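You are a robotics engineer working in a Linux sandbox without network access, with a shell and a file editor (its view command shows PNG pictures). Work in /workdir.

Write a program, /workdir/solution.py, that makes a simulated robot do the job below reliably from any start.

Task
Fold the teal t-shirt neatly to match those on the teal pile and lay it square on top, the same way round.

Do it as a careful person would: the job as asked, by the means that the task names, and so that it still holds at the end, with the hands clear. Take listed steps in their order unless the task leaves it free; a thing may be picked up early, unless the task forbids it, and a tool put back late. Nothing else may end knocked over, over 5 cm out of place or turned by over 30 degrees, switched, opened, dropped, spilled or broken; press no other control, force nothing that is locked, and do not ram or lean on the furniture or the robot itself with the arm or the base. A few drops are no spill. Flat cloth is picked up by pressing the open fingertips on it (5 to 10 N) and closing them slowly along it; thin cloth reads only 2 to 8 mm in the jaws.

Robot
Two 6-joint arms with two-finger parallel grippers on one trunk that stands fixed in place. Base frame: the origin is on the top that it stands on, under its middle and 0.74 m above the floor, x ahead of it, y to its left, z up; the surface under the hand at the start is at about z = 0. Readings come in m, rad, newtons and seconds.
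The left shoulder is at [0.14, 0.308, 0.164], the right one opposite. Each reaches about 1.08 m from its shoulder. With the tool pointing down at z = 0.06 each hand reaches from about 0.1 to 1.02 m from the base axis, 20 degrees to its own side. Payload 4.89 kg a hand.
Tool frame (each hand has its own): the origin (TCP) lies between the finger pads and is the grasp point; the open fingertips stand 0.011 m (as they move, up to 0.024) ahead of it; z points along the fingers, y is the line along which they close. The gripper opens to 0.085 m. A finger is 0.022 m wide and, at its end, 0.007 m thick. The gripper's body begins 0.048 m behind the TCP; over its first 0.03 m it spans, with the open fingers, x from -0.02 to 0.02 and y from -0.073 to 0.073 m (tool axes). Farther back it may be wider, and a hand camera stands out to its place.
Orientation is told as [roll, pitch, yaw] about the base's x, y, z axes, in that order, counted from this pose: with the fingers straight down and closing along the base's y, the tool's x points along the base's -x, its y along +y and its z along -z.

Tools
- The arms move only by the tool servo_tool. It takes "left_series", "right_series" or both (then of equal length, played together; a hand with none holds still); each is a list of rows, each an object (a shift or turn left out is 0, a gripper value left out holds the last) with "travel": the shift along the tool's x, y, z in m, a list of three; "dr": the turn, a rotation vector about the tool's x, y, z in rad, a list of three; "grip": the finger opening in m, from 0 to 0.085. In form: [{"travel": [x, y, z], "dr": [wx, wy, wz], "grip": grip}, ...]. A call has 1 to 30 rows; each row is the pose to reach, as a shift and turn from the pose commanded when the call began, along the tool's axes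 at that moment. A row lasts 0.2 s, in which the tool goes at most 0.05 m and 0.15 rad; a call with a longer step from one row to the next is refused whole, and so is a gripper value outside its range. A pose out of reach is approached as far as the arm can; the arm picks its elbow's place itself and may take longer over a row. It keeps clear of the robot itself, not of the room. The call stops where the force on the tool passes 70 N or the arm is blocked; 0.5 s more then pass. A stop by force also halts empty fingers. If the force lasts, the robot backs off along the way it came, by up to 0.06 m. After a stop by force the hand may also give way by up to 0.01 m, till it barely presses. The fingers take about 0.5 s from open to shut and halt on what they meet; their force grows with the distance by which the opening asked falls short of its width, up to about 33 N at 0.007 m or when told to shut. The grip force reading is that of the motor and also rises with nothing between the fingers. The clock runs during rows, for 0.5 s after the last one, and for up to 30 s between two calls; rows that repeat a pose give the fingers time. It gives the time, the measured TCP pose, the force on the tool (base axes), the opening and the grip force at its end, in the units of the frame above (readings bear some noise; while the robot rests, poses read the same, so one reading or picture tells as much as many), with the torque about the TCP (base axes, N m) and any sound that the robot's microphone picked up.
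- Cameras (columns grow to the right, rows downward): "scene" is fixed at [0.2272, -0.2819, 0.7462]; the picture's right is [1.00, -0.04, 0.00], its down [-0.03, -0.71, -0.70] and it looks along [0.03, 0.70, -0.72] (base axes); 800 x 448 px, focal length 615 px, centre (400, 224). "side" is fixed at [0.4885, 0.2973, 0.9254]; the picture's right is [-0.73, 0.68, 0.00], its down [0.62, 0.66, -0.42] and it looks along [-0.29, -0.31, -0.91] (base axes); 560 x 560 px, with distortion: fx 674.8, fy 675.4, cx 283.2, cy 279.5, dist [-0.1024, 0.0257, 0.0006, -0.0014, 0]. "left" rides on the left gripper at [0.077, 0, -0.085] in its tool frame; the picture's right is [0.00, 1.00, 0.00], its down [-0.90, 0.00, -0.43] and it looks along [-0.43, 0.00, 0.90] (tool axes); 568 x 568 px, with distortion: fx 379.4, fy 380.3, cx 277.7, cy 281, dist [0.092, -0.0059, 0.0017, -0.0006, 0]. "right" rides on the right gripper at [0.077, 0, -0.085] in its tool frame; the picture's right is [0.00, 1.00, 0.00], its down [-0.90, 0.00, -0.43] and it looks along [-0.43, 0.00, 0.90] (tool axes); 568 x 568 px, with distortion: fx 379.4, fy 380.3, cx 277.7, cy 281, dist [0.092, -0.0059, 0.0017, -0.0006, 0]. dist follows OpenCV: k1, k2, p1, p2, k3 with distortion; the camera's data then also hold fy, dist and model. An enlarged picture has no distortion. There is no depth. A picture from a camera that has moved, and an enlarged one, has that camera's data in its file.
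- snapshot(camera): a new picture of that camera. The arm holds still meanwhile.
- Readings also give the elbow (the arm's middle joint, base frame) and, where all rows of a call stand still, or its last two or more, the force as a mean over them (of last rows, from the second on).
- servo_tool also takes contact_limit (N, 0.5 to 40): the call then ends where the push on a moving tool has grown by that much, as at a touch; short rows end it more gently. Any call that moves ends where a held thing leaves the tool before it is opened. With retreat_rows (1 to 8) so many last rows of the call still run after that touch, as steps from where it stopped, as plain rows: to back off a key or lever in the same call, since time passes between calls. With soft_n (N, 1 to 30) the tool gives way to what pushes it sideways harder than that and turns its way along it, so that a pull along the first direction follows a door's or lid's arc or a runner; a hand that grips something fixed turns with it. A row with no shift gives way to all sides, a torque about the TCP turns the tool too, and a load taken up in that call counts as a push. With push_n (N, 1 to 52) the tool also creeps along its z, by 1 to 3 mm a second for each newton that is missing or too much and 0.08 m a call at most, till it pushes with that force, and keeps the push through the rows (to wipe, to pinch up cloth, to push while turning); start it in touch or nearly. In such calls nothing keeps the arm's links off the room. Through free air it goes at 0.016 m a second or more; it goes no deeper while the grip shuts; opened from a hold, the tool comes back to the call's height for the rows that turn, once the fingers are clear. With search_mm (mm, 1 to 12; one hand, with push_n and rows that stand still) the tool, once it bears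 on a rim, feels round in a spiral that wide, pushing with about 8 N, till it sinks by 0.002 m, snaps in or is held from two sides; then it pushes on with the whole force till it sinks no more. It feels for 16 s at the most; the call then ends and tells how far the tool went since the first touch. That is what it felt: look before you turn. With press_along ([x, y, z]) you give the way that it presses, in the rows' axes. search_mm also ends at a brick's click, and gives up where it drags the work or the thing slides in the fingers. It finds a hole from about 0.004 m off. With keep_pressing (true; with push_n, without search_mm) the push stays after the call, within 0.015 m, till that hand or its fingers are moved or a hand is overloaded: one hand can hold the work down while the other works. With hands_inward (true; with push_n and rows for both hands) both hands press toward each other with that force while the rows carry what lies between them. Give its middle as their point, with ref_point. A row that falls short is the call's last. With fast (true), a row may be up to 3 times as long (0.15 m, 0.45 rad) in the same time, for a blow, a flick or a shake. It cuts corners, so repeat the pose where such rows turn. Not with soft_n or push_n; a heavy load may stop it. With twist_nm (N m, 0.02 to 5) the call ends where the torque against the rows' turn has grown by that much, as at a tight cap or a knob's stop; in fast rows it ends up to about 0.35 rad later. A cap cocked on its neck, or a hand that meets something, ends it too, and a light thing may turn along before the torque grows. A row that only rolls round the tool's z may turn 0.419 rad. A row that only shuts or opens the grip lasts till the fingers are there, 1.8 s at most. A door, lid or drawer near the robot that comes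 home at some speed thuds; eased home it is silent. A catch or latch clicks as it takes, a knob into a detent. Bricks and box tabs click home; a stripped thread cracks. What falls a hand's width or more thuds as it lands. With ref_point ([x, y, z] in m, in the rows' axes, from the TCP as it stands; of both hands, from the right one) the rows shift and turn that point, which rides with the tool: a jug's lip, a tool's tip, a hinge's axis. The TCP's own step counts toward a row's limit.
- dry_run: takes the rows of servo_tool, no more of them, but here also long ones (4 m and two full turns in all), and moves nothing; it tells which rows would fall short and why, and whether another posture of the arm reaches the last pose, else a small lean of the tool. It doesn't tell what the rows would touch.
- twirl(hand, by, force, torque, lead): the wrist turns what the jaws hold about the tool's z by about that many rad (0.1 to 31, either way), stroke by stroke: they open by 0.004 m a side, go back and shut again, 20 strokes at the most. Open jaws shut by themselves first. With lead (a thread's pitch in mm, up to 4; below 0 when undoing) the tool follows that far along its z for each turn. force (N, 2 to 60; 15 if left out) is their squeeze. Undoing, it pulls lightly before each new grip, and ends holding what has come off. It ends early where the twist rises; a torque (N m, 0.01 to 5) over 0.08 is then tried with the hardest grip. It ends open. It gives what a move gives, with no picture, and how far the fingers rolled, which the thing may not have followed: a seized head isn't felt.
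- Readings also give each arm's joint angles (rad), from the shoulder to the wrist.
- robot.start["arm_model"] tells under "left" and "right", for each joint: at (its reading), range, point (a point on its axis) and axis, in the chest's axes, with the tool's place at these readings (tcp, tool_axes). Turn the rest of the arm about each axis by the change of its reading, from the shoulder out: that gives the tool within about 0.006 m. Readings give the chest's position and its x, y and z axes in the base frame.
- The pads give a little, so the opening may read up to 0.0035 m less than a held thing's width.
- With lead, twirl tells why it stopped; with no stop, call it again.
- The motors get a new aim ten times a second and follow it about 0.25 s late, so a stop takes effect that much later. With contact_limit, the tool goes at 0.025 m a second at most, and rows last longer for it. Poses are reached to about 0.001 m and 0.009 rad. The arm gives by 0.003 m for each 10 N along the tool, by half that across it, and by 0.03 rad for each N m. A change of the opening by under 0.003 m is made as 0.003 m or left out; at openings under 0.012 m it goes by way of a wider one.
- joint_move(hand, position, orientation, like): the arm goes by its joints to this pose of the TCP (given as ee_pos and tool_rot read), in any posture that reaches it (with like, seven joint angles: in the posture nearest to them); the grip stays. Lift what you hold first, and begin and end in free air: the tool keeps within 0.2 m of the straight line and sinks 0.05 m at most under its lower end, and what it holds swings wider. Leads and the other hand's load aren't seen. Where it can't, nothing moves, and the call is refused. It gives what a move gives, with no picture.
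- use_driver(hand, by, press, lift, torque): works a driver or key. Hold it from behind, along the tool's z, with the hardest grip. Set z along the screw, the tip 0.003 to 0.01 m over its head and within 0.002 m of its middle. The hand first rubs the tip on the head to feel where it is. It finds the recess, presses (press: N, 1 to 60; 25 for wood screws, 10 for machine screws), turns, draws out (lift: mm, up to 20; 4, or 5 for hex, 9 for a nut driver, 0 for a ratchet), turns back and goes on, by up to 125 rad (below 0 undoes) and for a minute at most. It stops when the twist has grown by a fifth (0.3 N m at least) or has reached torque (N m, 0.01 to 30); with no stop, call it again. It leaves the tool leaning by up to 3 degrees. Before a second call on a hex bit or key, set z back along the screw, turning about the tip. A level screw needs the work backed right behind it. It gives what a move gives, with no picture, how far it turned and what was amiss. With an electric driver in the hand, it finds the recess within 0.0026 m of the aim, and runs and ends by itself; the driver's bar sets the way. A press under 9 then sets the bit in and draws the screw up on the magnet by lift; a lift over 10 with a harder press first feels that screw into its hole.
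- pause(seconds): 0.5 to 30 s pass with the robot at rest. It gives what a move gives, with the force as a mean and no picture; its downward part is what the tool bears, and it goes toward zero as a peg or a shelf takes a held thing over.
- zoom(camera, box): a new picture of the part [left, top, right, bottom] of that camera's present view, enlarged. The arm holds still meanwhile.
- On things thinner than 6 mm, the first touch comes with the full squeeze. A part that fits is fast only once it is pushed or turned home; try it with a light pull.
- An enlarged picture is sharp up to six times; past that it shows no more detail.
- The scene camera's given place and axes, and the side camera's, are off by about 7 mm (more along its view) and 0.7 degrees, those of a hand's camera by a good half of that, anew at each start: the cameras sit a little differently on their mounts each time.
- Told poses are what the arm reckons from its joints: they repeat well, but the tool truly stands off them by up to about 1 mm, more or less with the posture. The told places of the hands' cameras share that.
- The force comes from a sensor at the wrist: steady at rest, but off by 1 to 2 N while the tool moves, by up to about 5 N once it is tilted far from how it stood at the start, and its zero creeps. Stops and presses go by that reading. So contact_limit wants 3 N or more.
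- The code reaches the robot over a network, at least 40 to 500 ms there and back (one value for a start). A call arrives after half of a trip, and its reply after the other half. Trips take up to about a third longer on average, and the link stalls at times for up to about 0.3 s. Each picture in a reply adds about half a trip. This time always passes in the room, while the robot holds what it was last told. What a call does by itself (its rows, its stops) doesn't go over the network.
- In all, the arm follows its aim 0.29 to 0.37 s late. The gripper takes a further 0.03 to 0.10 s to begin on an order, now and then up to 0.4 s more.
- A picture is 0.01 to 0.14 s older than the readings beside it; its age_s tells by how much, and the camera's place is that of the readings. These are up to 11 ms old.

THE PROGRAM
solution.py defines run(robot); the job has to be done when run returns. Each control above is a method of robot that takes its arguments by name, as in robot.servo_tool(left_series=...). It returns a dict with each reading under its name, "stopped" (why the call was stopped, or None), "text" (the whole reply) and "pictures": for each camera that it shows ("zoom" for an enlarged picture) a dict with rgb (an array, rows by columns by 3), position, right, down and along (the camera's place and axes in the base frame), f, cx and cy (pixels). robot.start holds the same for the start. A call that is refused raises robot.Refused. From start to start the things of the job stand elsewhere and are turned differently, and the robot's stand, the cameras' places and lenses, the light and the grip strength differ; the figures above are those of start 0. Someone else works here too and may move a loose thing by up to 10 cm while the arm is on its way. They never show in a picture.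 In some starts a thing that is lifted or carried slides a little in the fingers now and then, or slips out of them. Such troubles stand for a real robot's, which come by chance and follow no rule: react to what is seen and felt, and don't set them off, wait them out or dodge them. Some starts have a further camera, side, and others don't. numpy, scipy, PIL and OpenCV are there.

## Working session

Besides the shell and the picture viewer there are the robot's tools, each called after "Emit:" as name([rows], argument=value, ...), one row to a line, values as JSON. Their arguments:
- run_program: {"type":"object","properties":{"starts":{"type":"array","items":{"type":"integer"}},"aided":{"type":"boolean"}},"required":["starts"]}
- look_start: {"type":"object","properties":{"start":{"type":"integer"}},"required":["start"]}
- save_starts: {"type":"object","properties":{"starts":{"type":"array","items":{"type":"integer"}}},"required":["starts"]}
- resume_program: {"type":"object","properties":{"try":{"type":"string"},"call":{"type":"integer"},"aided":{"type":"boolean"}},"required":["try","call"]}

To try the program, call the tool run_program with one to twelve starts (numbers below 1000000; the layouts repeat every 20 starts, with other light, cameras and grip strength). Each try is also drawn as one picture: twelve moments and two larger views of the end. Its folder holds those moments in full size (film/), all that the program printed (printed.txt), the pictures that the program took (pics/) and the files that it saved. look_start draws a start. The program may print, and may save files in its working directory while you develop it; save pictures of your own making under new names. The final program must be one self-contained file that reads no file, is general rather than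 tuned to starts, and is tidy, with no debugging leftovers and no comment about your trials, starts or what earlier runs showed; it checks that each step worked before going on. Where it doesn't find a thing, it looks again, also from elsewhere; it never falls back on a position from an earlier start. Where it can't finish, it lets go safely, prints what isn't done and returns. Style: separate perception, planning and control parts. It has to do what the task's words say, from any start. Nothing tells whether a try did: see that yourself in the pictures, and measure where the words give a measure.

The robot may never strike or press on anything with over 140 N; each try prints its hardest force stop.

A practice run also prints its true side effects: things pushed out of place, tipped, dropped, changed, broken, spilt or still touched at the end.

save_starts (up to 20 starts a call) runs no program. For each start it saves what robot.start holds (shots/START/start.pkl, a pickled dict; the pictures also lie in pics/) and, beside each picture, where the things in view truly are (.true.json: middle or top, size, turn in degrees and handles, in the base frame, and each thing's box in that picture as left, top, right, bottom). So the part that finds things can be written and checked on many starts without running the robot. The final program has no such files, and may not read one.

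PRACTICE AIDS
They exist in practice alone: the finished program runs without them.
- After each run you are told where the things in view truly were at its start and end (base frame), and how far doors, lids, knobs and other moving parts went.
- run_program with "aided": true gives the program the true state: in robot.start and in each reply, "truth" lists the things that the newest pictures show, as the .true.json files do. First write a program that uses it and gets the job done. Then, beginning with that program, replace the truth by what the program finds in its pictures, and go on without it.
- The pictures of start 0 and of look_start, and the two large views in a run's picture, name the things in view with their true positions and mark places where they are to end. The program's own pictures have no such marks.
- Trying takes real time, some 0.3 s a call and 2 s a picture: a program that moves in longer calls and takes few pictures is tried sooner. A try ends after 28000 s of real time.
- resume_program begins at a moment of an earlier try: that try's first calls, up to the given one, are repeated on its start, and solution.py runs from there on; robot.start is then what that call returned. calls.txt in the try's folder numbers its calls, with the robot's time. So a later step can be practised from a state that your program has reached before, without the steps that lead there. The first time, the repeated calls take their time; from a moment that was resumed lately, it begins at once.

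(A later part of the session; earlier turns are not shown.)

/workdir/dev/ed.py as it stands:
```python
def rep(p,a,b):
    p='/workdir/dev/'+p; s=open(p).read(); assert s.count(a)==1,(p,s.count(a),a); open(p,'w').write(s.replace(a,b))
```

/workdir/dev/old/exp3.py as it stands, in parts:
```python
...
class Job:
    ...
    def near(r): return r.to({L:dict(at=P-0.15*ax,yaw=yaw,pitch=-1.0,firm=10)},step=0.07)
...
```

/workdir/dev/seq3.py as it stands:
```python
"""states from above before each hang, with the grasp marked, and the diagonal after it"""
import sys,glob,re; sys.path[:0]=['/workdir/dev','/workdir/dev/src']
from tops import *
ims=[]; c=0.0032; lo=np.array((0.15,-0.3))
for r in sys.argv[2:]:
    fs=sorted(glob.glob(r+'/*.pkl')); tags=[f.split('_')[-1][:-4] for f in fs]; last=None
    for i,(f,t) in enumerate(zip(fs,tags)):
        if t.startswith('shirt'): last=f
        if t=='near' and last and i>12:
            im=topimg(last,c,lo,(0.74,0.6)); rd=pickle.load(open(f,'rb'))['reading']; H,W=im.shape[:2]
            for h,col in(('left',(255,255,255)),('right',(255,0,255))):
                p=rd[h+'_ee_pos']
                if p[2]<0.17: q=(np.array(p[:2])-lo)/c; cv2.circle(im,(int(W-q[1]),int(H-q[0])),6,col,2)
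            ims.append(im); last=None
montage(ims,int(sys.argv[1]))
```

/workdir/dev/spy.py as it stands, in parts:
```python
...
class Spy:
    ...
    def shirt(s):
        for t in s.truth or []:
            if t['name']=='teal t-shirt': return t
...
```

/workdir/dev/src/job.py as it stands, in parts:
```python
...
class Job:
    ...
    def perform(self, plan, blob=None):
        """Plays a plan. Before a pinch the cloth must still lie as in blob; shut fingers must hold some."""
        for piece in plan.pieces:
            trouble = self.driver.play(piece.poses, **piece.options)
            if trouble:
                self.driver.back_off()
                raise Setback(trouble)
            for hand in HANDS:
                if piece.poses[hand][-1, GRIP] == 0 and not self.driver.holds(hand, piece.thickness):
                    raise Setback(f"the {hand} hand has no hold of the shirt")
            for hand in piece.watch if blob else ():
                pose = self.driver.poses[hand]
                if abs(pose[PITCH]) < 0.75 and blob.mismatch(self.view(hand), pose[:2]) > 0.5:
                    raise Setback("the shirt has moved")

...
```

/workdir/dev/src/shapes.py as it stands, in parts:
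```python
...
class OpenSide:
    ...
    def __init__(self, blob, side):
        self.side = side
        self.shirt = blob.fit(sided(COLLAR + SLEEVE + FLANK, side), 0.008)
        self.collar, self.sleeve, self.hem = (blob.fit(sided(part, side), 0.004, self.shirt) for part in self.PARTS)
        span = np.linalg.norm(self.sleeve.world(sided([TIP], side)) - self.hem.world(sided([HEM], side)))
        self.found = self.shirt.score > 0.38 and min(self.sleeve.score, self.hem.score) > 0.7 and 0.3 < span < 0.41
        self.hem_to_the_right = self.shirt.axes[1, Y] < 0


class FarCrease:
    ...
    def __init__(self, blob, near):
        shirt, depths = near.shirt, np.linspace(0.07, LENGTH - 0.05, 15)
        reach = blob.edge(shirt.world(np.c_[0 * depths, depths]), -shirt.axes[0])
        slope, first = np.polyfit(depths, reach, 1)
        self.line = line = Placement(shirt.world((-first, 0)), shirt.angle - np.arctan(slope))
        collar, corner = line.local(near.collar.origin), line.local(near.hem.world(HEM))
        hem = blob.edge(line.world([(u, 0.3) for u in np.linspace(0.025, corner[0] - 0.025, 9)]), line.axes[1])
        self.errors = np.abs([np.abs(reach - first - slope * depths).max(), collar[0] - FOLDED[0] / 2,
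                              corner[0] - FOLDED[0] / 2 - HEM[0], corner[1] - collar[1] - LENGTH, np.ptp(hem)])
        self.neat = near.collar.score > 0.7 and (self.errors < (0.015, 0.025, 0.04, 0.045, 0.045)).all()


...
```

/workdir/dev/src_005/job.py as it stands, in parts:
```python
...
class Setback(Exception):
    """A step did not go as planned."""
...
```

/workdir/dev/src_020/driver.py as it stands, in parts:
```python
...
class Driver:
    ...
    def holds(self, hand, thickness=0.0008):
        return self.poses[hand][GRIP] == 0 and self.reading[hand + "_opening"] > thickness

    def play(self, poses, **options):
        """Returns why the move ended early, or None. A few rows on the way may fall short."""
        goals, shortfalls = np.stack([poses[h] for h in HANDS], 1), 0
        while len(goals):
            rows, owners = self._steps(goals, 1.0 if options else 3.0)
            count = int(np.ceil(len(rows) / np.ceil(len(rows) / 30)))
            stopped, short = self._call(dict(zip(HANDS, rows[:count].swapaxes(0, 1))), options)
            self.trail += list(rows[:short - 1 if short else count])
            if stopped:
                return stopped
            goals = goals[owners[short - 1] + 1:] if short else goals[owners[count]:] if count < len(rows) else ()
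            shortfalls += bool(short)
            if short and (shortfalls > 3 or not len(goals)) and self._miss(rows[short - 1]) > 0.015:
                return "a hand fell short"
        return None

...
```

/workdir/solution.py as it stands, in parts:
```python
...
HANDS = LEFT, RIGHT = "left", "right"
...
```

```bash
cd /workdir; cmp solution.py dev/solution_020.py && echo restored; L=runs/023_start3050/log.txt; n=$(grep -n "passed its limit" $L | head -1 | cut -d: -f1); sed -n "$((n-16)),$((n+8))p" $L | cut -c1-230; echo; L=runs/023_start3047/log.txt; n=$(grep -n "held thing" $L | head -1 | cut -d: -f1); sed -n "$((n-12)),$((n+3))p" $L | cut -c1-230; python dev/seq3.py 6 runs/023_start3050 runs/023_start3047
```

```text
restored
[96 dry_r] 9s every row is in reach
[97 dry_r] 3s every row is in reach
[98 dry_r] 1s every row is in reach
[99 dry_r] 1s every row is in reach
  plan fold_far_side cost 125 margin 0.011 (0.055,0.3,0,1) l0.0..0.0 r-0.3..0.0 cpu 35.6
[100 servo] 3s n6 sim 11.4 t=205.7 l [0.344,0.148,0.134] [0.1,-0.0,-1.0] F[0.4,0.1,0.0] o0.0497 r [0.275,-0.146,0.413] [-0.0,0.2,-0.0] F[-0.3,0.8,0.5] o0.0853
[101 snaps] 2s near
[102 servo] 5s n4 sim 1.7 t=207.4 l [0.344,0.148,0.028] [0.1,-0.0,-1.0] F[0.1,-0.3,0.2] o0.0497 r [0.275,-0.146,0.413] [-0.0,0.2,-0.0] F[-0.2,0.6,0.3] o0.0853
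[103 servo] 38s n18 sim 4.3 t=211.7 l [0.362,0.163,0.04] [0.1,-0.1,-1.0] F[-0.3,0.3,-0.2] o0.0032 r [0.587,0.295,0.134] [-0.0,-0.3,0.1] F[-0.3,-0.1,0.1] o0.0396
[104 snaps] 3s near
[105 servo] 18s n4 sim 1.7 t=213.4 l [0.36,0.167,0.04] [0.1,-0.3,-1.0] F[0.4,0.1,-0.2] o0.0032 r [0.588,0.295,0.028] [-0.0,-0.3,0.1] F[0.8,-0.1,1.3] o0.0396
[106 servo] 33s n11 sim 3.0 t=216.4 l [0.36,0.167,0.04] [0.1,-0.3,-1.0] F[0.2,-0.1,-0.1] o0.0032 r [0.59,0.276,0.028] [0.0,-0.3,0.1] F[0.2,2.7,7.8] o0.0022
[107 servo] 18s n4 sim 1.5 t=217.9 l [0.359,0.167,0.106] [0.1,-0.3,-1.0] F[0.0,0.5,-0.7] o0.0032 r [0.588,0.275,0.101] [-0.0,-0.3,0.1] F[0.3,-0.2,0.0] o0.0022
[108 servo] 51s n18 sim 4.3 t=222.2 l [0.154,0.418,0.49] [-0.0,0.8,-1.6] F[-2.5,-30.7,-5.4] o0.0022 r [0.136,0.044,0.432] [0.0,-0.0,1.6] F[3.0,30.1,4.0] o0.0014
[109 servo] 54s n22 sim 5.2 t=227.4 l [0.517,0.434,0.032] [0.4,-0.0,-1.6] F[-0.4,-25.0,0.5] o0.0022 r [0.531,0.042,0.037] [-0.3,-0.0,1.6] F[0.3,26.1,0.8] o0.0022
[110 servo] 15s n7 sim 0.8 t=228.2 l [0.514,0.429,0.03] [0.4,-0.0,-1.6] F[-0.1,0.7,-0.5] o0.0194 r [0.531,0.042,0.037] [-0.3,-0.0,1.6] F[0.7,-0.3,0.1] o0.0202
     !! STOP stopped in row 1 (left hand): the force on the tool passed its limit at 70 N (the readings are from after the stop); the commanded pose is now the measured one
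[111 servo] 12s n4 sim 1.5 t=229.7 l [0.524,0.441,0.052] [0.4,0.0,-1.6] F[-0.6,0.2,-0.5] o0.0112 r [0.532,0.035,0.049] [-0.3,0.0,1.6] F[0.1,0.1,-0.6] o0.0202
  # SETBACK stopped in row 1 (left hand): the force on the tool passed its limit at 70 N (the readings are from after the stop); the commanded pose is now the measured one
  plan open_hands cost 2 margin 0.025 () l0.0..0.0 r0.0..0.0 cpu 35.9
[112 servo] 13s n5 sim 1.8 t=231.5 l [0.535,0.441,0.131] [0.0,0.0,-1.6] F[0.2,0.2,-0.5] o0.05 r [0.539,0.034,0.13] [-0.0,0.0,1.6] F[-0.1,0.8,-0.2] o0.05
[113 dry_r] 2s every row is in reach
[114 servo] 3s n6 sim 2.3 t=233.8 l [0.488,0.08,0.418] [0.0,0.1,-0.0] F[0.3,0.3,-0.4] o0.0853 r [0.274,-0.147,0.412] [0.0,0.2,0.0] F[0.1,0.7,-0.1] o0.0853
[115 snaps] 2s pile
[116 snaps] 2s shirt0

  plan hang_again cost 13 margin 0.055 (0.28,0.75) r-0.6..-0.6 cpu 22.1
[72 servo] 55s n25 sim 6.9 t=180.8 l [0.514,0.207,0.364] [0.0,0.2,-0.4] F[-0.4,-0.1,0.5] o0.0853 r [0.453,-0.109,0.382] [-0.0,-0.6,0.8] F[-0.4,0.3,-0.7] o0.0048
[73 snaps] 4s tail
  # tail [0.446, -0.028] 1.691 [0.916, 0.039, 0.036, 0.174] False
  plan hang_again cost 18 margin 0.060 (0.2,0.1) r-0.6..-0.6 cpu 22.5
[74 servo] 59s n24 sim 6.9 t=187.7 l [0.514,0.127,0.363] [0.0,0.2,-0.4] F[-0.3,0.1,0.7] o0.0853 r [0.45,-0.18,0.382] [-0.0,-0.6,0.1] F[-1.2,0.5,-0.6] o0.0048
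[75 snaps] 6s tail
[76 dry_r] 8s every row is in reach
[77 dry_r] 3s every row is in reach
  plan take_tail cost 27 margin 0.015 (0,) l0.0..-0.1 r-0.6..0.0 cpu 23.0
[78 servo] 18s n5 sim 3.5 t=191.2 l [0.414,-0.119,0.135] [-0.0,0.2,0.9] F[-0.3,0.1,2.6] o0.05 r [0.45,-0.18,0.381] [-0.0,-0.6,0.1] F[-1.5,0.8,-2.9] o0.0048
[79 servo] 27s n4 sim 1.6 t=192.8 l [0.412,-0.123,0.034] [-0.0,0.0,0.9] F[-0.4,0.4,1.4] o0.0496 r [0.45,-0.181,0.382] [-0.0,-0.6,0.1] F[-1.2,0.2,0.3] o0.0
     !! STOP stopped in row 4 (right hand): the held thing left the tool; the commanded pose is now the measured one
[80 servo] 20s n4 sim 1.9 t=194.7 l [0.413,-0.12,0.133] [-0.0,0.2,0.9] F[-0.4,0.4,0.3] o0.0496 r [0.447,-0.18,0.385] [-0.0,-0.6,0.1] F[-1.1,0.2,0.0] o0.0
  # SETBACK stopped in row 4 (right hand): the held thing left the tool; the commanded pose is now the measured one
  plan open_hands cost 2 margin 0.023 () r-0.6..-0.6 cpu 23.1
```

View /workdir/dev/v.png

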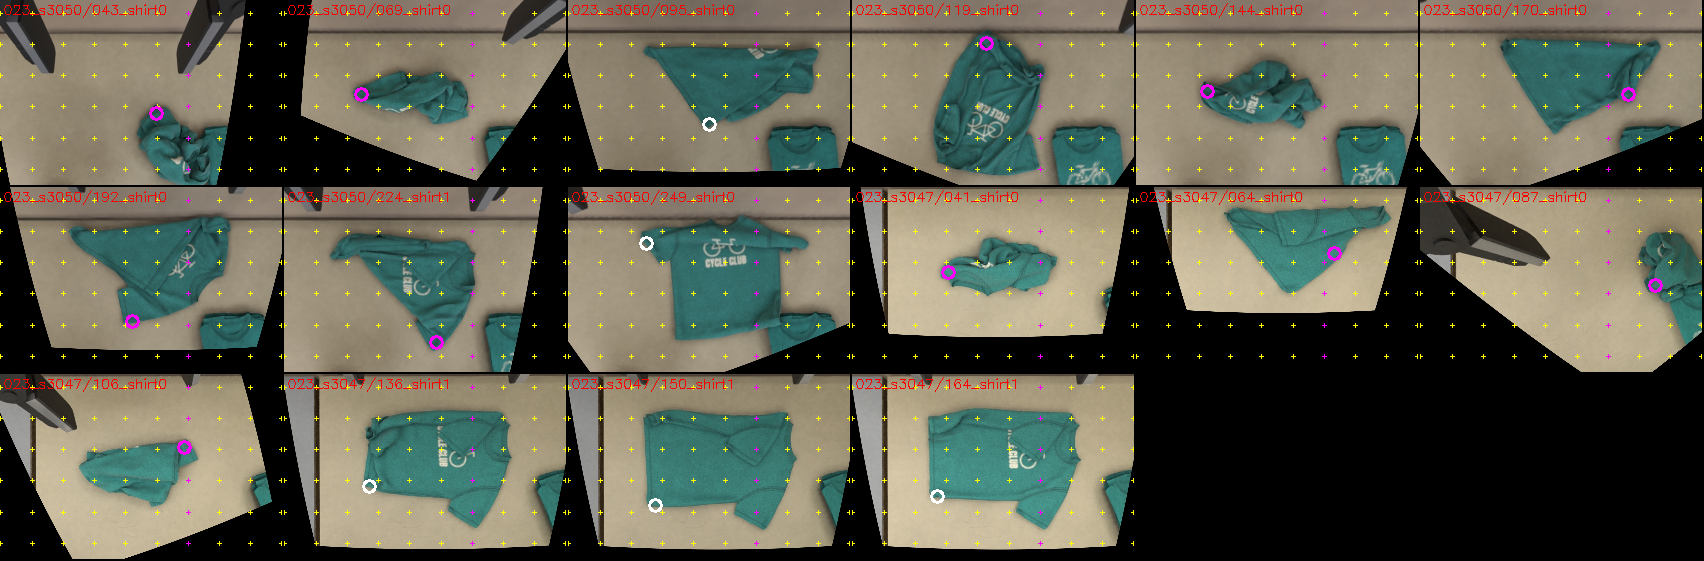

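```bash
cd /workdir; python - <<'EOF'
import glob,re,numpy as np
rows=[];T=[]
for f in sorted(glob.glob('runs/01[7-9]_*/log.txt')+glob.glob('runs/02[1-3]_*/log.txt')):
    L=open(f).read().split('\n'); last=[]; plan=None
    for i,l in enumerate(L):
        m=re.search(r'# side (-?1) True \[(.*)\]',l)
        if '# bundle' in l: last=[]
        if m: last.append((eval(m[2]),m[1]))
        m=re.match(r'  plan (\w+)',l)
        if m:
            plan=m[1]
            if last and plan in('fold_far_side','fold_near_side'):
                nxt=next((x for x in L[i+1:] if '# side 1' in x or 'SETBACK' in x or 'ABORT' in x),'')
                rows.append((max(last),plan,f[5:18],nxt.strip()[:60]))
            last=[]
        m=re.search(r'servo.* F\[(.*?)\] o(\S+) r .* F\[(.*?)\] o(\S+)',l)
        if m and float(m[2])<0.015 and float(m[4])<0.015: T.append((round(min(np.hypot(*eval(m[1])[:2]),np.hypot(*eval(m[3])[:2])),1),plan,f[5:18]))
rows.sort()
for r in rows[:16]: print(r)
print('near', min(r[0][0][0] for r in rows if r[1]=='fold_near_side'),len(rows))
T.sort(reverse=True); print(T[:25], len(T))
EOF
```

```text
(((0.416, 0.567, 0.839, 0.877), '-1'), 'fold_far_side', '023_start3050', '# SETBACK stopped in row 1 (left hand): the force on the too')
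(((0.418, 0.921, 0.878, 0.759), '1'), 'fold_far_side', '021_start3013', '# side 1 True [0.719, 0.94, 0.967, 0.934]')
(((0.468, 0.716, 0.957, 0.705), '1'), 'fold_far_side', '022_start3027', '# side 1 True [0.592, 0.673, 0.939, 0.751]')
(((0.5, 0.592, 0.952, 0.956), '-1'), 'fold_far_side', '022_start3027', '# side 1 True [0.571, 0.603, 0.928, 0.975]')
(((0.536, 0.69, 0.972, 0.746), '1'), 'fold_far_side', '023_start3050', 'ABORT out of time')
(((0.541, 0.482, 0.761, 0.964), '1'), 'fold_far_side', '023_start3055', '# side 1 True [0.683, 0.969, 0.931, 0.93]')
(((0.541, 0.838, 0.942, 0.895), '1'), 'fold_far_side', '022_start3034', '# side 1 True [0.675, 0.942, 0.871, 0.947]')
(((0.562, 0.81, 0.969, 0.919), '1'), 'fold_far_side', '022_start3027', '# side 1 False [0.554, 0.602, 0.564, 0.975]')
(((0.57, 0.686, 0.779, 0.982), '1'), 'fold_far_side', '022_start3034', '# side 1 True [0.541, 0.838, 0.942, 0.895]')
(((0.592, 0.673, 0.939, 0.751), '1'), 'fold_far_side', '022_start3027', '# side 1 True [0.562, 0.81, 0.969, 0.919]')
(((0.598, 0.816, 0.948, 0.974), '1'), 'fold_near_side', '022_start3029', '# SETBACK the right hand has no hold of the shirt')
(((0.599, 0.334, 0.832, 0.929), '-1'), 'fold_far_side', '022_start3035', '# SETBACK a hand fell short')
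(((0.617, 0.4, 0.819, 0.971), '-1'), 'fold_far_side', '022_start3035', '# SETBACK a hand fell short')
(((0.619, 0.376, 0.81, 0.98), '-1'), 'fold_far_side', '022_start3035', '# side 1 False [0.244, 0.647, 0.638, 0.578]')
(((0.627, 0.854, 0.955, 0.897), '1'), 'fold_near_side', '022_start3039', '')
(((0.631, 0.911, 0.838, 0.964), '1'), 'fold_far_side', '022_start3026', '# side 1 True [0.667, 0.939, 0.968, 0.953]')
near 0.598 76
[(np.float64(48.8), 'fold_far_side', '022_start3035'), (np.float64(30.5), 'fold_far_side', '022_start3035'), (np.float64(30.2), 'fold_far_side', '023_start3050'), (np.float64(25.0), 'fold_far_side', '023_start3050'), (np.float64(6.7), 'fold_far_side', '022_start3026'), (np.float64(5.3), 'fold_far_side', '023_start3055'), (np.float64(5.1), 'fold_far_side', '022_start3026'), (np.float64(4.7), 'take_tail', '023_start3050'), (np.float64(4.1), 'fold_far_side', '022_start3027'), (np.float64(3.9), 'take_tail', '023_start3055'), (np.float64(3.9), 'take_tail', '023_start3040'), (np.float64(3.6), 'take_tail', '022_start3030'), (np.float64(3.4), 'take_tail', '023_start3055'), (np.float64(3.4), 'take_tail', '023_start3050'), (np.float64(3.4), 'take_tail', '023_start3043'), (np.float64(3.4), 'take_tail', '023_start3040'), (np.float64(3.4), 'take_tail', '022_start3027'), (np.float64(3.3), 'take_tail', '022_start3035'), (np.float64(3.3), 'lay_on_pile', '022_start3039'), (np.float64(3.3), 'fold_hem', '018_start904/'), (np.float64(3.2), 'take_tail', '023_start3041'), (np.float64(3.1), 'take_tail', '023_start3050'), (np.float64(3.1), 'take_tail', '023_start3041'), (np.float64(3.1), 'take_tail', '023_start3040'), (np.float64(3.1), 'take_tail', '022_start3039')] 1050
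```

```bash
cd /workdir/dev; python - <<'EOF'
from ed import rep
rep('src/shapes.py','''        self.found = self.shirt.score > 0.38 and min(self.sleeve.score, self.hem.score) > 0.7 and 0.3 < span < 0.41
''','''        worst = min(self.collar.score, self.sleeve.score, self.hem.score)
        self.found = self.shirt.score > 0.55 and worst > 0.7 and 0.3 < span < 0.41
''')
rep('src/shapes.py','''        self.neat = near.collar.score > 0.7 and (self.errors <''','''        self.neat = (self.errors <''')
rep('src/driver.py','''    def play(self, poses, **options):''','''    def strained(self):
        """Whether cloth between the hands pulls hard on both."""
        return all(self.holds(h) and np.hypot(*self.reading[h + "_contact_force"][:2]) > 15 for h in HANDS)

    def play(self, poses, **options):''')
rep('src/job.py','''            for hand in piece.watch if blob else ():''','''            if self.driver.strained():
                raise Setback("the shirt is stretched too tight")
            for hand in piece.watch if blob else ():''')
rep('src/job.py','''        """Plays a plan. Before a pinch the cloth must still lie as in blob; shut fingers must hold some."""''','''        """Plays a plan. Before a pinch the cloth must still lie as in blob; shut fingers must hold some,
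        and must not strain it."""''')
EOF
./allfake.sh plain 0 5 10 17; python build.py; cp /workdir/solution.py solution_024.py; rm -rf src_024; cp -r src src_024; cd /workdir; python -c "import solution"; awk 'length>120' solution.py; wc -l solution.py; sed -n '/^HEAP, HALF/,$p' solution.py
```

```text
== 0 lay_on_pile:61/0.012 (0,(0.4,0.45),1,0.4) l-0.4..-0.4 r-0.1..-0.1 |  END stage 4 t 142.6 setbacks 0 
== 5 fold_hem:83/0.014 (0.8,0.45,-1,0,0) l0.0..-0.1 r-0.3..-0.8 | lay_on_pile:82/0.013 (0,(0.6,0.45),1,0.6) l-0.6..-0.6 r-0.2..-0.5 |  END stage 4 t 155.2 setbacks 0 
== 10 fold_hem:208/0.002 (0.8,0.2,-1,0,0) l0.1..-0.1 r-0.2..-0.6 |  END stage 4 t 143.6 setbacks 0 
why right 6-7/45 [0.37, 0.44, 0.14, -0.1, -0.4, 0.8, 0.04] room 0.061 slack 0.72 wall 0.212 pile 0.348(5) between 0.007 (6,2)
== 17  END stage 4 t 141.4 setbacks 0 
1605 lines; long: []
1604 solution.py
HEAP, HALF, STRIP, PACKET, PILED = range(5)


class Job:
    """Looks, decides what the shirt needs next, and has it done."""

    STEPS = 30
    EDGE_HEIGHTS = 0.005, 0.005, 0.007, 0.012, 0.012
    HANGING_YAWS = 0.35, 0.75, 0.1
    SPREAD_AREA = 0.07
    PLUCKING_PLACES = (0, -0.03), (0.05, 0.05), (-0.05, 0.05), (0.05, -0.07), (-0.05, -0.07)

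    def __init__(self, robot):
        self.robot, self.driver = robot, Driver(robot)
        self.cell = Cell(robot.start, min(find_wall(View(robot.start["pictures"][h]) for h in HANDS), default=0.6))
        self.planner = Planner(self.cell, self.driver.poses, self.driver.can_follow)
        self.region = np.array([[0.14, -0.1], [0.14, 0.5], [0.58, -0.1], [0.58, 0.5]])
        self.pile_region = np.array([[0.06, -0.55], [0.06, 0], [0.52, -0.55], [0.52, 0]])
        self.stage, self.offsets, self.shirt_seen = HEAP, None, False
        # How often in a row the shirt was picked up in vain, and whether the last step found no room
        self.misses, self.cramped = 0, False

    # Moving

    def perform(self, plan, blob=None):
        """Plays a plan. Before a pinch the cloth must still lie as in blob; shut fingers must hold some,
        and must not strain it."""
        for piece in plan.pieces:
            trouble = self.driver.play(piece.poses, **piece.options)
            if trouble:
                self.driver.back_off()
                raise Setback(trouble)
            for hand in HANDS:
                if piece.poses[hand][-1, GRIP] == 0 and not self.driver.holds(hand, piece.thickness):
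                    raise Setback(f"the {hand} hand has no hold of the shirt")
            if self.driver.strained():
                raise Setback("the shirt is stretched too tight")
            for hand in piece.watch if blob else ():
                pose = self.driver.poses[hand]
                if abs(pose[PITCH]) < 0.75 and blob.mismatch(self.view(hand), pose[:2]) > 0.5:
                    raise Setback("the shirt has moved")

    def let_go(self):
        """Frees both hands, laying down first whatever hangs from them."""
        high = [h for h in HANDS if self.driver.holds(h) and self.driver.poses[h][Z] > 0.12]
        try:
            if high:
                self.stage = HEAP
                self.perform(self.planner.put_down(high[0]))
            elif any(self.driver.poses[h][GRIP] < 0.03 for h in HANDS):
                self.perform(self.planner.open_hands())
        except (Setback, self.robot.Refused):
            self.driver.open_in_place()

    # Looking

    def picture(self, hand):
        return self.robot.snapshot(camera=hand)["pictures"][hand]

    def view(self, hand):
        return View(self.picture(hand), self.offsets[hand])

    def calibrate(self):
        """Finds how the hand cameras sit, and then the wall, from a few views of the table."""
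        shots = [(hand, self.robot.start["pictures"][hand]) for hand in HANDS]
        for yaw, height in ((0.9, 0.3), (0, 0.55), (-0.9, 0.36)):
            self.perform(self.planner.glance(yaw, height))
            shots += [(hand, self.picture(hand)) for hand in HANDS]
        self.offsets = camera_offsets(shots, self.cell.wall)
        walls = find_wall(View(picture, self.offsets[hand]) for hand, picture in shots)
        self.cell.wall = np.median(walls or self.cell.wall)

    def locate_pile(self, view):
        """Whether a view shows the pile. Where the shirt runs into its outline, it is enough that cloth
        covers its last place. Else the next look goes to the cloth that lies farthest to the right."""
        blobs = teal_blobs(view, PILE_HEIGHT - 0.005)
        pile = self.cell.pile = find_pile(blobs) or self.cell.pile
        if pile and any(blob.hull().inside(pile.world(rectangle(FOLDED, -0.03))).min() > 0 for blob in blobs):
            self.pile_region = pile.world(rectangle(FOLDED, 0.04))
            return True
        cloth = min(blobs, key=lambda blob: blob.centre[Y], default=None)
        if cloth and cloth.centre[Y] < -0.03:
            self.pile_region = cloth.surroundings(0.06)
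        return False

    def shirt_in(self, view):
        blobs = teal_blobs(view, self.EDGE_HEIGHTS[self.stage], self.cell.pile) if self.cell.pile else []
        return blobs[0] if blobs else None

    def survey(self):
        """Looks from above till the pile and the whole shirt are in view; returns the shirt's blob, if any.
        A shirt that is not on the table may cover the pile, so the pile then keeps its last place."""
        blob, stray, located, pile = None, None, False, self.cell.pile
        for shift in ((0, 0), (0, 0), (0, 0.15), (0, -0.15), (0.15, 0), (-0.1, 0)):
            try:
                plan = self.planner.look(self.region + ((0, 0) if blob else shift),
                                         self.pile_region + ((0, 0) if located else shift))
            except NoRoom:
                continue
            self.perform(plan)
            right = self.view(RIGHT)
            located = self.locate_pile(right)
            blob = self.shirt_in(self.view(LEFT))
            if blob:
                self.region = blob.surroundings(0.03 if blob.whole else 0.1)
                if blob.whole and located:
                    break
            else:
                stray = self.shirt_in(right) or stray
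        if not self.cell.pile:
            raise Setback("the pile is not to be seen")
        if not blob and not stray:
            self.cell.pile = pile or self.cell.pile
        return blob or stray

    # Steps

    def pluck(self, place, surface):
        """Lifts the shirt anyhow and lays it down anew on the free part of the table."""
        self.perform(self.planner.pluck(place, surface))
        self.misses = 0
        self.let_go()

    def take_off_pile(self):
        place = self.PLUCKING_PLACES[self.misses % len(self.PLUCKING_PLACES)]
        self.misses += 1
        self.pluck(self.cell.pile.world(place), PILE_HEIGHT)

    def hanging_tips(self, blob):
        """The tips to hang the shirt by, the best first."""
        if blob.area > self.SPREAD_AREA:
            tips = loose_tips(blob)
        else:
            aside = (0, 0.25 if blob.centre[Y] < 0.3 else -0.2)
            self.perform(self.planner.look(self.region, self.pile_region, aside))
            tips = flat_tips(blob, self.shirt_in(self.view(LEFT)) or blob)
        return [tip for tip in tips if not covers(self.cell.pile, tip.place, 0.04)][:3]

    def hang(self, blob):
        """Hangs the shirt by a sleeve if one shows, else by the most promising tip.
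        After a miss it presses on that tip, and after another it turns to the next."""
        sleeve, (rank, again) = OpenSleeve(blob, with_collar=False), divmod(self.misses, 2)
        self.misses += 1
        if sleeve.found and not rank:
            return self.perform(self.planner.hang(sleeve.tip, self.HANGING_YAWS[0], True, sleeve.side > 0), blob)
        tips = self.hanging_tips(blob)[rank:]
        if not tips:
            self.misses = 0
            self.pluck(blob.core(), 0.0)
            raise Setback("the shirt had no corner to take it by")
        flat = again or blob.area > self.SPREAD_AREA
        return self.perform(self.planner.hang(tips[0], self.HANGING_YAWS[0], flat), blob)

    def find_tail(self):
        """The corner of the hanging shirt that trails on the table; it is trailed anew till it lies open."""
        for yaw in (*self.HANGING_YAWS[1:], None):
            tail, x = self.shirt_in(self.view(LEFT)), self.driver.poses[RIGHT][X]
            if not tail or not tail.tips():
                raise Setback("no corner trails on the table")
            tip = max(tail.tips(), key=lambda tip: tip.place[Y] - 0.3 * abs(tip.place[X] - x))
            if yaw is None or Corner(tail, tip).open:
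                return tip
            self.perform(self.planner.hang_again(yaw))

    def unfold(self, blob):
        """Opens the heap out between a sleeve and the opposite hem corner, and folds its far side."""
        self.stage, self.cramped = HEAP, False
        self.hang(blob)
        self.perform(self.planner.take_tail(self.find_tail()))
        self.misses = 0
        if not 0.44 < self.driver.pull_taut() < 0.62:
            raise Setback("the hands do not hold opposite corners")
        self.perform(self.planner.lay_diagonal())
        blob = self.shirt_in(self.view(RIGHT))
        sleeve = blob and OpenSleeve(blob, with_collar=True)
        if not sleeve or not sleeve.found:
            raise Setback("the collar and a sleeve do not lie open")
        if sleeve.side < 0:
            raise Setback("the sleeve is in the wrong hand")
        self.fold_far_side(blob, sleeve.shirt, None, sleeve.side)

    def fold_far_side(self, blob, by_collar, by_hem, side):
        self.perform(self.planner.fold_far_side(by_collar, by_hem, side), blob)
        self.stage = HALF
        self.region = self.planner.layout().world([(-0.12, -0.03), (-0.12, 0.51), (0.2, 0.51), (0.3, 0.11)])

    def fold_near_side(self, blob, near, far):
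        self.stage, self.region = STRIP, far.world(rectangle((FOLDED[0], LENGTH), 0.03) + (FOLDED[0] / 2, LENGTH / 2))
        self.perform(self.planner.fold_near_side(near, far), blob)

    def fold_hem(self, strip):
        self.stage = PACKET
        self.region = strip.box.world(rectangle(FOLDED, 0.03) + (0, (FOLDED[1] - strip.size[1]) / 2))
        self.perform(self.planner.fold_hem(strip), strip.blob)

    def lay_on_pile(self, packet):
        self.perform(self.planner.lay_on_pile(packet), packet.blob)
        self.stage = PILED
        for side in (1, -1):
            self.perform(self.planner.pat(side))

    def advance(self, blob):
        """Does the next step for the shirt as it lies on the table."""
        if self.cramped:
            return self.unfold(blob)
        bundle, face_down = Bundle(blob), blob.ink_area() < 0.0006
        if self.stage >= PACKET and face_down and bundle.is_packet:
            return self.lay_on_pile(bundle)
        if self.stage >= STRIP and face_down and bundle.is_strip:
            return self.fold_hem(bundle)
        near = max((OpenSide(blob, side) for side in (1, -1)),
                   key=lambda near: near.found + near.shirt.score + 0.2 * (near.side > 0 and face_down))
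        if not near.found or near.hem_to_the_right:
            return self.unfold(blob)
        far = FarCrease(blob, near) if self.stage >= HALF and face_down and near.side > 0 else None
        if far and far.neat:
            return self.fold_near_side(blob, near, far.line)
        return self.fold_far_side(blob, near.collar, near.hem, near.side)

    def inspect(self):
        """Moves the hands clear and looks whether the shirt lies neatly on the pile."""
        self.perform(self.planner.look(self.region, self.pile_region))
        if not Piled(self.view(RIGHT), self.cell.pile).neat:
            self.stage = HEAP
            raise Setback("the shirt does not lie neatly on the pile")

    def step(self):
        """One step toward the end; True once the shirt lies neatly on the pile."""
        if self.offsets is None:
            self.calibrate()
        if self.stage == PILED:
            self.inspect()
            self.perform(self.planner.withdraw())
            return True
        blob = self.survey()
        if blob:
            self.shirt_seen = True
            self.advance(blob)
        elif self.shirt_seen:
            self.take_off_pile()
        else:
            raise Setback("the shirt is not to be seen")
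        return False

    def work(self):
        for _ in range(self.STEPS):
            try:
                if self.step():
                    print("The shirt lies folded on the pile.")
                    return
            except (Setback, self.robot.Refused) as trouble:
                print("Letting go and looking again:", trouble)
                self.cramped = isinstance(trouble, NoRoom)
                self.let_go()
        print("Not done: the shirt is not folded and laid on the pile.")


def run(robot):
    Job(robot).work()
```

```bash
cd /workdir; cmp solution.py dev/solution_024.py && echo same; wc -l solution.py; ls runs | tail -3
```

```text
same
1604 solution.py
023_start3050
023_start3055
023_start3056
```

Emit:
run_program(starts=[4003,4005,4010,4012,4015,4016,4008,4001,4002,4004,4007,4011], aided=false)

```text
start 4003: the program ran to its end; ended at 202 s after 87 calls; force stops 0; side effects: none; picture: runs/024_start4003/film.png
truly, at the start (base frame, m): teal t-shirt middle [0.242, 0.289, 0.026], its own corners (two of the hem, then the upper outer ends) [[0.183, 0.288, 0.006], [0.225, 0.322, 0.002], [0.239, 0.254, 0.001], [0.295, 0.425, 0.007]], the middle of its top edge [0.294, 0.31, 0.002], 21% lying open; folded teal t-shirt middle [0.276, -0.252, 0.031], turned -80.0 degrees
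truly, at the end (base frame, m): teal t-shirt middle [0.271, -0.248, 0.052], its own corners (two of the hem, then the upper outer ends) [[0.374, -0.189, 0.056], [0.363, -0.254, 0.047], [0.26, -0.198, 0.058], [0.304, -0.287, 0.051]], the middle of its top edge [0.38, -0.229, 0.047], 27% lying open
The shirt lies folded on the pile.

start 4005: the program ran to its end; ended at 179 s after 90 calls; force stops 0; side effects: none; picture: runs/024_start4005/film.png
truly, at the start (base frame, m): teal t-shirt middle [0.272, 0.06, 0.026], its own corners (two of the hem, then the upper outer ends) [[0.214, 0.048, 0.006], [0.248, 0.089, 0.002], [0.276, 0.026, 0.001], [0.298, 0.204, 0.007]], the middle of its top edge [0.319, 0.091, 0.002], 20% lying open
truly, at the end (base frame, m): teal t-shirt middle [0.293, -0.41, 0.052], its own corners (two of the hem, then the upper outer ends) [[0.403, -0.356, 0.051], [0.376, -0.455, 0.057], [0.268, -0.383, 0.052], [0.305, -0.452, 0.046]], the middle of its top edge [0.407, -0.404, 0.046], 28% lying open
The shirt lies folded on the pile.

start 4010: the program ran to its end; ended at 179 s after 92 calls; force stops 0; side effects: none; picture: runs/024_start4010/film.png
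truly, at the start (base frame, m): teal t-shirt middle [0.27, 0.218, 0.026], its own corners (two of the hem, then the upper outer ends) [[0.218, 0.188, 0.006], [0.238, 0.238, 0.002], [0.284, 0.186, 0.001], [0.249, 0.362, 0.007]], the middle of its top edge [0.304, 0.261, 0.002], 20% lying open; folded teal t-shirt middle [0.216, -0.146, 0.031], turned -84.0 degrees; folded teal t-shirt middle [0.23, -0.149, 0.01], turned -87.0 degrees
truly, at the end (base frame, m): teal t-shirt middle [0.204, -0.143, 0.052], its own corners (two of the hem, then the upper outer ends) [[0.317, -0.084, 0.055], [0.326, -0.17, 0.048], [0.199, -0.095, 0.056], [0.233, -0.19, 0.048]], the middle of its top edge [0.317, -0.136, 0.056], 28% lying open
The shirt lies folded on the pile.

start 4012: the program ran to its end; ended at 198 s after 91 calls; force stops 0; side effects: none; picture: runs/024_start4012/film.png
truly, at the start (base frame, m): teal t-shirt middle [0.233, 0.065, 0.026], its own corners (two of the hem, then the upper outer ends) [[0.173, 0.062, 0.006], [0.214, 0.097, 0.002], [0.23, 0.03, 0.001], [0.282, 0.202, 0.007]], the middle of its top edge [0.283, 0.087, 0.002], 20% lying open
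truly, at the end (base frame, m): teal t-shirt middle [0.34, -0.404, 0.053], its own corners (two of the hem, then the upper outer ends) [[0.459, -0.386, 0.051], [0.421, -0.471, 0.051], [0.354, -0.36, 0.055], [0.358, -0.447, 0.046]], the middle of its top edge [0.451, -0.429, 0.052], 27% lying open
The shirt lies folded on the pile.

start 4015: the program ran to its end; ended at 216 s after 98 calls; force stops 2, the hardest at 92 N; side effects: none; picture: runs/024_start4015/film.png
truly, at the start (base frame, m): teal t-shirt middle [0.361, 0.245, 0.026], its own corners (two of the hem, then the upper outer ends) [[0.312, 0.211, 0.006], [0.328, 0.263, 0.002], [0.378, 0.214, 0.001], [0.33, 0.388, 0.007]], the middle of its top edge [0.393, 0.291, 0.002], 20% lying open
truly, at the end (base frame, m): teal t-shirt middle [0.176, -0.197, 0.054], its own corners (two of the hem, then the upper outer ends) [[0.269, -0.094, 0.05], [0.274, -0.211, 0.047], [0.163, -0.155, 0.055], [0.219, -0.233, 0.046]], the middle of its top edge [0.288, -0.159, 0.043], 26% lying open
Letting go and looking again: stopped in row 5 (right hand): the force on the tool passed its limit at 70 N (the readings are from after the stop) (hand on the other arm); the commanded pose is now the measured one
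The shirt lies folded on the pile.

start 4016: the program ran to its end; ended at 208 s after 88 calls; force stops 0; side effects: none; picture: runs/024_start4016/film.png
truly, at the start (base frame, m): teal t-shirt middle [0.247, 0.272, 0.026], its own corners (two of the hem, then the upper outer ends) [[0.188, 0.266, 0.006], [0.227, 0.303, 0.002], [0.247, 0.237, 0.001], [0.288, 0.412, 0.007]], the middle of its top edge [0.297, 0.297, 0.002], 20% lying open; folded teal t-shirt middle [0.285, -0.274, 0.031], turned -64.0 degrees
truly, at the end (base frame, m): teal t-shirt middle [0.272, -0.276, 0.054], its own corners (two of the hem, then the upper outer ends) [[0.359, -0.196, 0.049], [0.359, -0.264, 0.047], [0.248, -0.228, 0.058], [0.317, -0.31, 0.05]], the middle of its top edge [0.374, -0.227, 0.044], 25% lying open
The shirt lies folded on the pile.

start 4008: the program ran to its end; ended at 195 s after 90 calls; force stops 0; side effects: none; picture: runs/024_start4008/film.png
truly, at the start (base frame, m): teal t-shirt middle [0.292, 0.252, 0.026], its own corners (two of the hem, then the upper outer ends) [[0.25, 0.211, 0.006], [0.257, 0.264, 0.002], [0.314, 0.225, 0.001], [0.238, 0.388, 0.007]], the middle of its top edge [0.316, 0.303, 0.002], 21% lying open; folded teal t-shirt middle [0.222, -0.179, 0.031], turned -100.0 degrees; folded teal t-shirt middle [0.23, -0.195, 0.01], turned -102.0 degrees
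truly, at the end (base frame, m): teal t-shirt middle [0.212, -0.178, 0.052], its own corners (two of the hem, then the upper outer ends) [[0.326, -0.137, 0.053], [0.304, -0.25, 0.047], [0.228, -0.131, 0.057], [0.23, -0.23, 0.046]], the middle of its top edge [0.331, -0.189, 0.049], 27% lying open
The shirt lies folded on the pile.

start 4001: the program ran to its end; ended at 186 s after 86 calls; force stops 0; side effects: none; picture: runs/024_start4001/film.png
truly, at the start (base frame, m): teal t-shirt middle [0.298, 0.238, 0.026], its own corners (two of the hem, then the upper outer ends) [[0.24, 0.224, 0.006], [0.273, 0.266, 0.002], [0.302, 0.204, 0.001], [0.317, 0.383, 0.007]], the middle of its top edge [0.343, 0.27, 0.002], 21% lying open
truly, at the end (base frame, m): teal t-shirt middle [0.273, -0.278, 0.053], its own corners (two of the hem, then the upper outer ends) [[0.358, -0.19, 0.053], [0.381, -0.277, 0.045], [0.242, -0.246, 0.057], [0.316, -0.314, 0.046]], the middle of its top edge [0.375, -0.235, 0.046], 28% lying open
The shirt lies folded on the pile.

start 4002: the program ran to its end; ended at 210 s after 90 calls; force stops 0; side effects: none; picture: runs/024_start4002/film.png
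truly, at the start (base frame, m): teal t-shirt middle [0.361, 0.224, 0.026], its own corners (two of the hem, then the upper outer ends) [[0.306, 0.203, 0.006], [0.334, 0.249, 0.002], [0.37, 0.19, 0.001], [0.365, 0.37, 0.007]], the middle of its top edge [0.403, 0.261, 0.002], 20% lying open; folded teal t-shirt middle [0.359, -0.25, 0.031], turned -118.0 degrees
truly, at the end (base frame, m): teal t-shirt middle [0.348, -0.239, 0.053], its own corners (two of the hem, then the upper outer ends) [[0.478, -0.243, 0.051], [0.407, -0.322, 0.056], [0.377, -0.2, 0.055], [0.333, -0.283, 0.046]], the middle of its top edge [0.452, -0.302, 0.046], 28% lying open
The shirt lies folded on the pile.

start 4004: the program ran to its end; ended at 179 s after 88 calls; force stops 0; side effects: none; picture: runs/024_start4004/film.png
truly, at the start (base frame, m): teal t-shirt middle [0.344, 0.246, 0.026], its own corners (two of the hem, then the upper outer ends) [[0.284, 0.247, 0.006], [0.328, 0.279, 0.002], [0.34, 0.211, 0.001], [0.402, 0.38, 0.007]], the middle of its top edge [0.396, 0.265, 0.002], 20% lying open; folded teal t-shirt middle [0.31, -0.231, 0.031], turned -91.0 degrees; folded teal t-shirt middle [0.32, -0.241, 0.01], turned -94.0 degrees
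truly, at the end (base frame, m): teal t-shirt middle [0.306, -0.235, 0.052], its own corners (two of the hem, then the upper outer ends) [[0.41, -0.185, 0.051], [0.413, -0.275, 0.047], [0.299, -0.189, 0.056], [0.353, -0.278, 0.047]], the middle of its top edge [0.419, -0.231, 0.048], 26% lying open
The shirt lies folded on the pile.

start 4007: the program ran to its end; ended at 174 s after 86 calls; force stops 0; side effects: none; picture: runs/024_start4007/film.png
truly, at the start (base frame, m): teal t-shirt middle [0.272, 0.033, 0.026], its own corners (two of the hem, then the upper outer ends) [[0.213, 0.025, 0.006], [0.25, 0.063, 0.002], [0.273, -0.002, 0.001], [0.307, 0.175, 0.007]], the middle of its top edge [0.32, 0.06, 0.002], 21% lying open
truly, at the end (base frame, m): teal t-shirt middle [0.305, -0.328, 0.052], its own corners (two of the hem, then the upper outer ends) [[0.38, -0.24, 0.052], [0.428, -0.335, 0.047], [0.297, -0.278, 0.054], [0.345, -0.352, 0.046]], the middle of its top edge [0.416, -0.299, 0.047], 27% lying open
The shirt lies folded on the pile.

start 4011: the program ran to its end; ended at 210 s after 91 calls; force stops 0; side effects: none; picture: runs/024_start4011/film.png
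truly, at the start (base frame, m): teal t-shirt middle [0.302, 0.189, 0.026], its own corners (two of the hem, then the upper outer ends) [[0.26, 0.145, 0.006], [0.266, 0.199, 0.002], [0.324, 0.162, 0.001], [0.241, 0.322, 0.007]], the middle of its top edge [0.323, 0.24, 0.002], 21% lying open
truly, at the end (base frame, m): teal t-shirt middle [0.281, -0.232, 0.052], its own corners (two of the hem, then the upper outer ends) [[0.394, -0.199, 0.05], [0.368, -0.296, 0.047], [0.289, -0.19, 0.057], [0.304, -0.283, 0.046]], the middle of its top edge [0.397, -0.253, 0.049], 27% lying open
The shirt lies folded on the pile.
```

```bash
cd /workdir; python dev/evalrun.py 4 runs/024_start40*; cat runs/024_start4015/printed.txt; cat runs/024_start4015/calls.txt | cut -c1-220
```

```text
024_start4001 size [217 232] out L,collar,R,fold [-3 -8  5 -4] turn -0 fill 0.92 
024_start4002 size [217 244] out L,collar,R,fold [ 3 -1 -1  1] turn -4 fill 0.90 
024_start4003 size [216 234] out L,collar,R,fold [  1   1   0 -12] turn -2 fill 0.92 
024_start4004 size [209 227] out L,collar,R,fold [ -9  -5   3 -11] turn 1 fill 0.91 
024_start4005 size [221 232] out L,collar,R,fold [-2 -4  8 -8] turn -0 fill 0.92 
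024_start4007 size [210 235] out L,collar,R,fold [-2 -8 -3 -1] turn -1 fill 0.93 
024_start4008 size [218 232] out L,collar,R,fold [-4 -5  6 -7] turn 1 fill 0.91 
024_start4010 size [214 232] out L,collar,R,fold [ 1 -9 -2 -3] turn -1 fill 0.94 
024_start4011 size [217 235] out L,collar,R,fold [ 2 -6  0 -2] turn -3 fill 0.89 
024_start4012 size [213 229] out L,collar,R,fold [ -1  -2  -1 -12] turn 1 fill 0.92 
024_start4015 size [213 233] out L,collar,R,fold [  6  -1  -7 -11] turn -4 fill 0.91 
024_start4016 size [211 228] out L,collar,R,fold [  1 -11  -5  -5] turn -4 fill 0.89 
Letting go and looking again: stopped in row 5 (right hand): the force on the tool passed its limit at 70 N (the readings are from after the stop) (hand on the other arm); the commanded pose is now the measured one
The shirt lies folded on the pile.
1 2.1 s servo_tool
2 2.3 s snapshot
3 2.6 s snapshot
4 4.6 s servo_tool
5 4.8 s snapshot
6 5.1 s snapshot
7 7.1 s servo_tool
8 7.3 s snapshot
9 7.7 s snapshot
10 11.1 s servo_tool
11 11.3 s snapshot
12 11.8 s snapshot
13 14.4 s servo_tool
14 14.7 s snapshot
15 21.1 s servo_tool
16 21.3 s snapshot
17 23.1 s servo_tool
18 26.3 s servo_tool
19 32.8 s servo_tool
20 33.0 s snapshot
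21 39.6 s servo_tool
22 39.8 s snapshot
23 42.3 s servo_tool
24 44.0 s servo_tool
25 47.1 s servo_tool
26 49.8 s servo_tool
27 54.9 s servo_tool
28 61.9 s servo_tool
29 62.1 s snapshot
30 64.6 s servo_tool
31 64.8 s snapshot
32 66.7 s servo_tool
33 69.8 s servo_tool
34 71.5 s servo_tool
35 76.1 s servo_tool
36 81.4 s servo_tool
37 83.7 s servo_tool
38 86.3 s servo_tool
39 86.5 s snapshot
40 87.0 s snapshot
41 91.2 s servo_tool
42 91.4 s snapshot
43 91.7 s snapshot
44 93.6 s servo_tool
45 98.7 s servo_tool
46 101.0 s servo_tool
47 103.5 s servo_tool
48 103.8 s snapshot
49 104.2 s snapshot
50 109.4 s dry_run
51 109.7 s dry_run
52 112.2 s servo_tool
53 112.4 s snapshot
54 112.7 s snapshot
55 114.6 s servo_tool
56 117.7 s servo_tool
57 121.7 s servo_tool
58 124.0 s servo_tool
59 127.0 s servo_tool
60 127.2 s snapshot
61 127.6 s snapshot
62 138.6 s dry_run
63 138.8 s dry_run
64 139.0 s dry_run
65 140.6 s servo_tool
66 141.7 s servo_tool
67 143.8 s servo_tool
68 144.0 s snapshot
69 144.5 s snapshot
70 155.5 s dry_run
71 155.8 s dry_run
72 156.0 s dry_run
73 158.1 s servo_tool
74 158.3 s snapshot
75 158.7 s snapshot
76 160.5 s servo_tool
77 164.4 s servo_tool
78 167.3 s servo_tool
79 171.2 s servo_tool
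80 174.2 s servo_tool
81 176.5 s servo_tool
82 178.3 s dry_run
83 178.5 s dry_run
84 180.8 s servo_tool
85 183.8 s servo_tool
86 186.5 s servo_tool
87 189.2 s servo_tool
88 192.2 s servo_tool
89 194.1 s dry_run
90 194.4 s dry_run
91 198.1 s servo_tool
92 201.0 s servo_tool
93 203.7 s servo_tool
94 206.5 s servo_tool
95 209.4 s servo_tool
96 212.7 s servo_tool
97 212.9 s snapshot
98 215.6 s servo_tool
```

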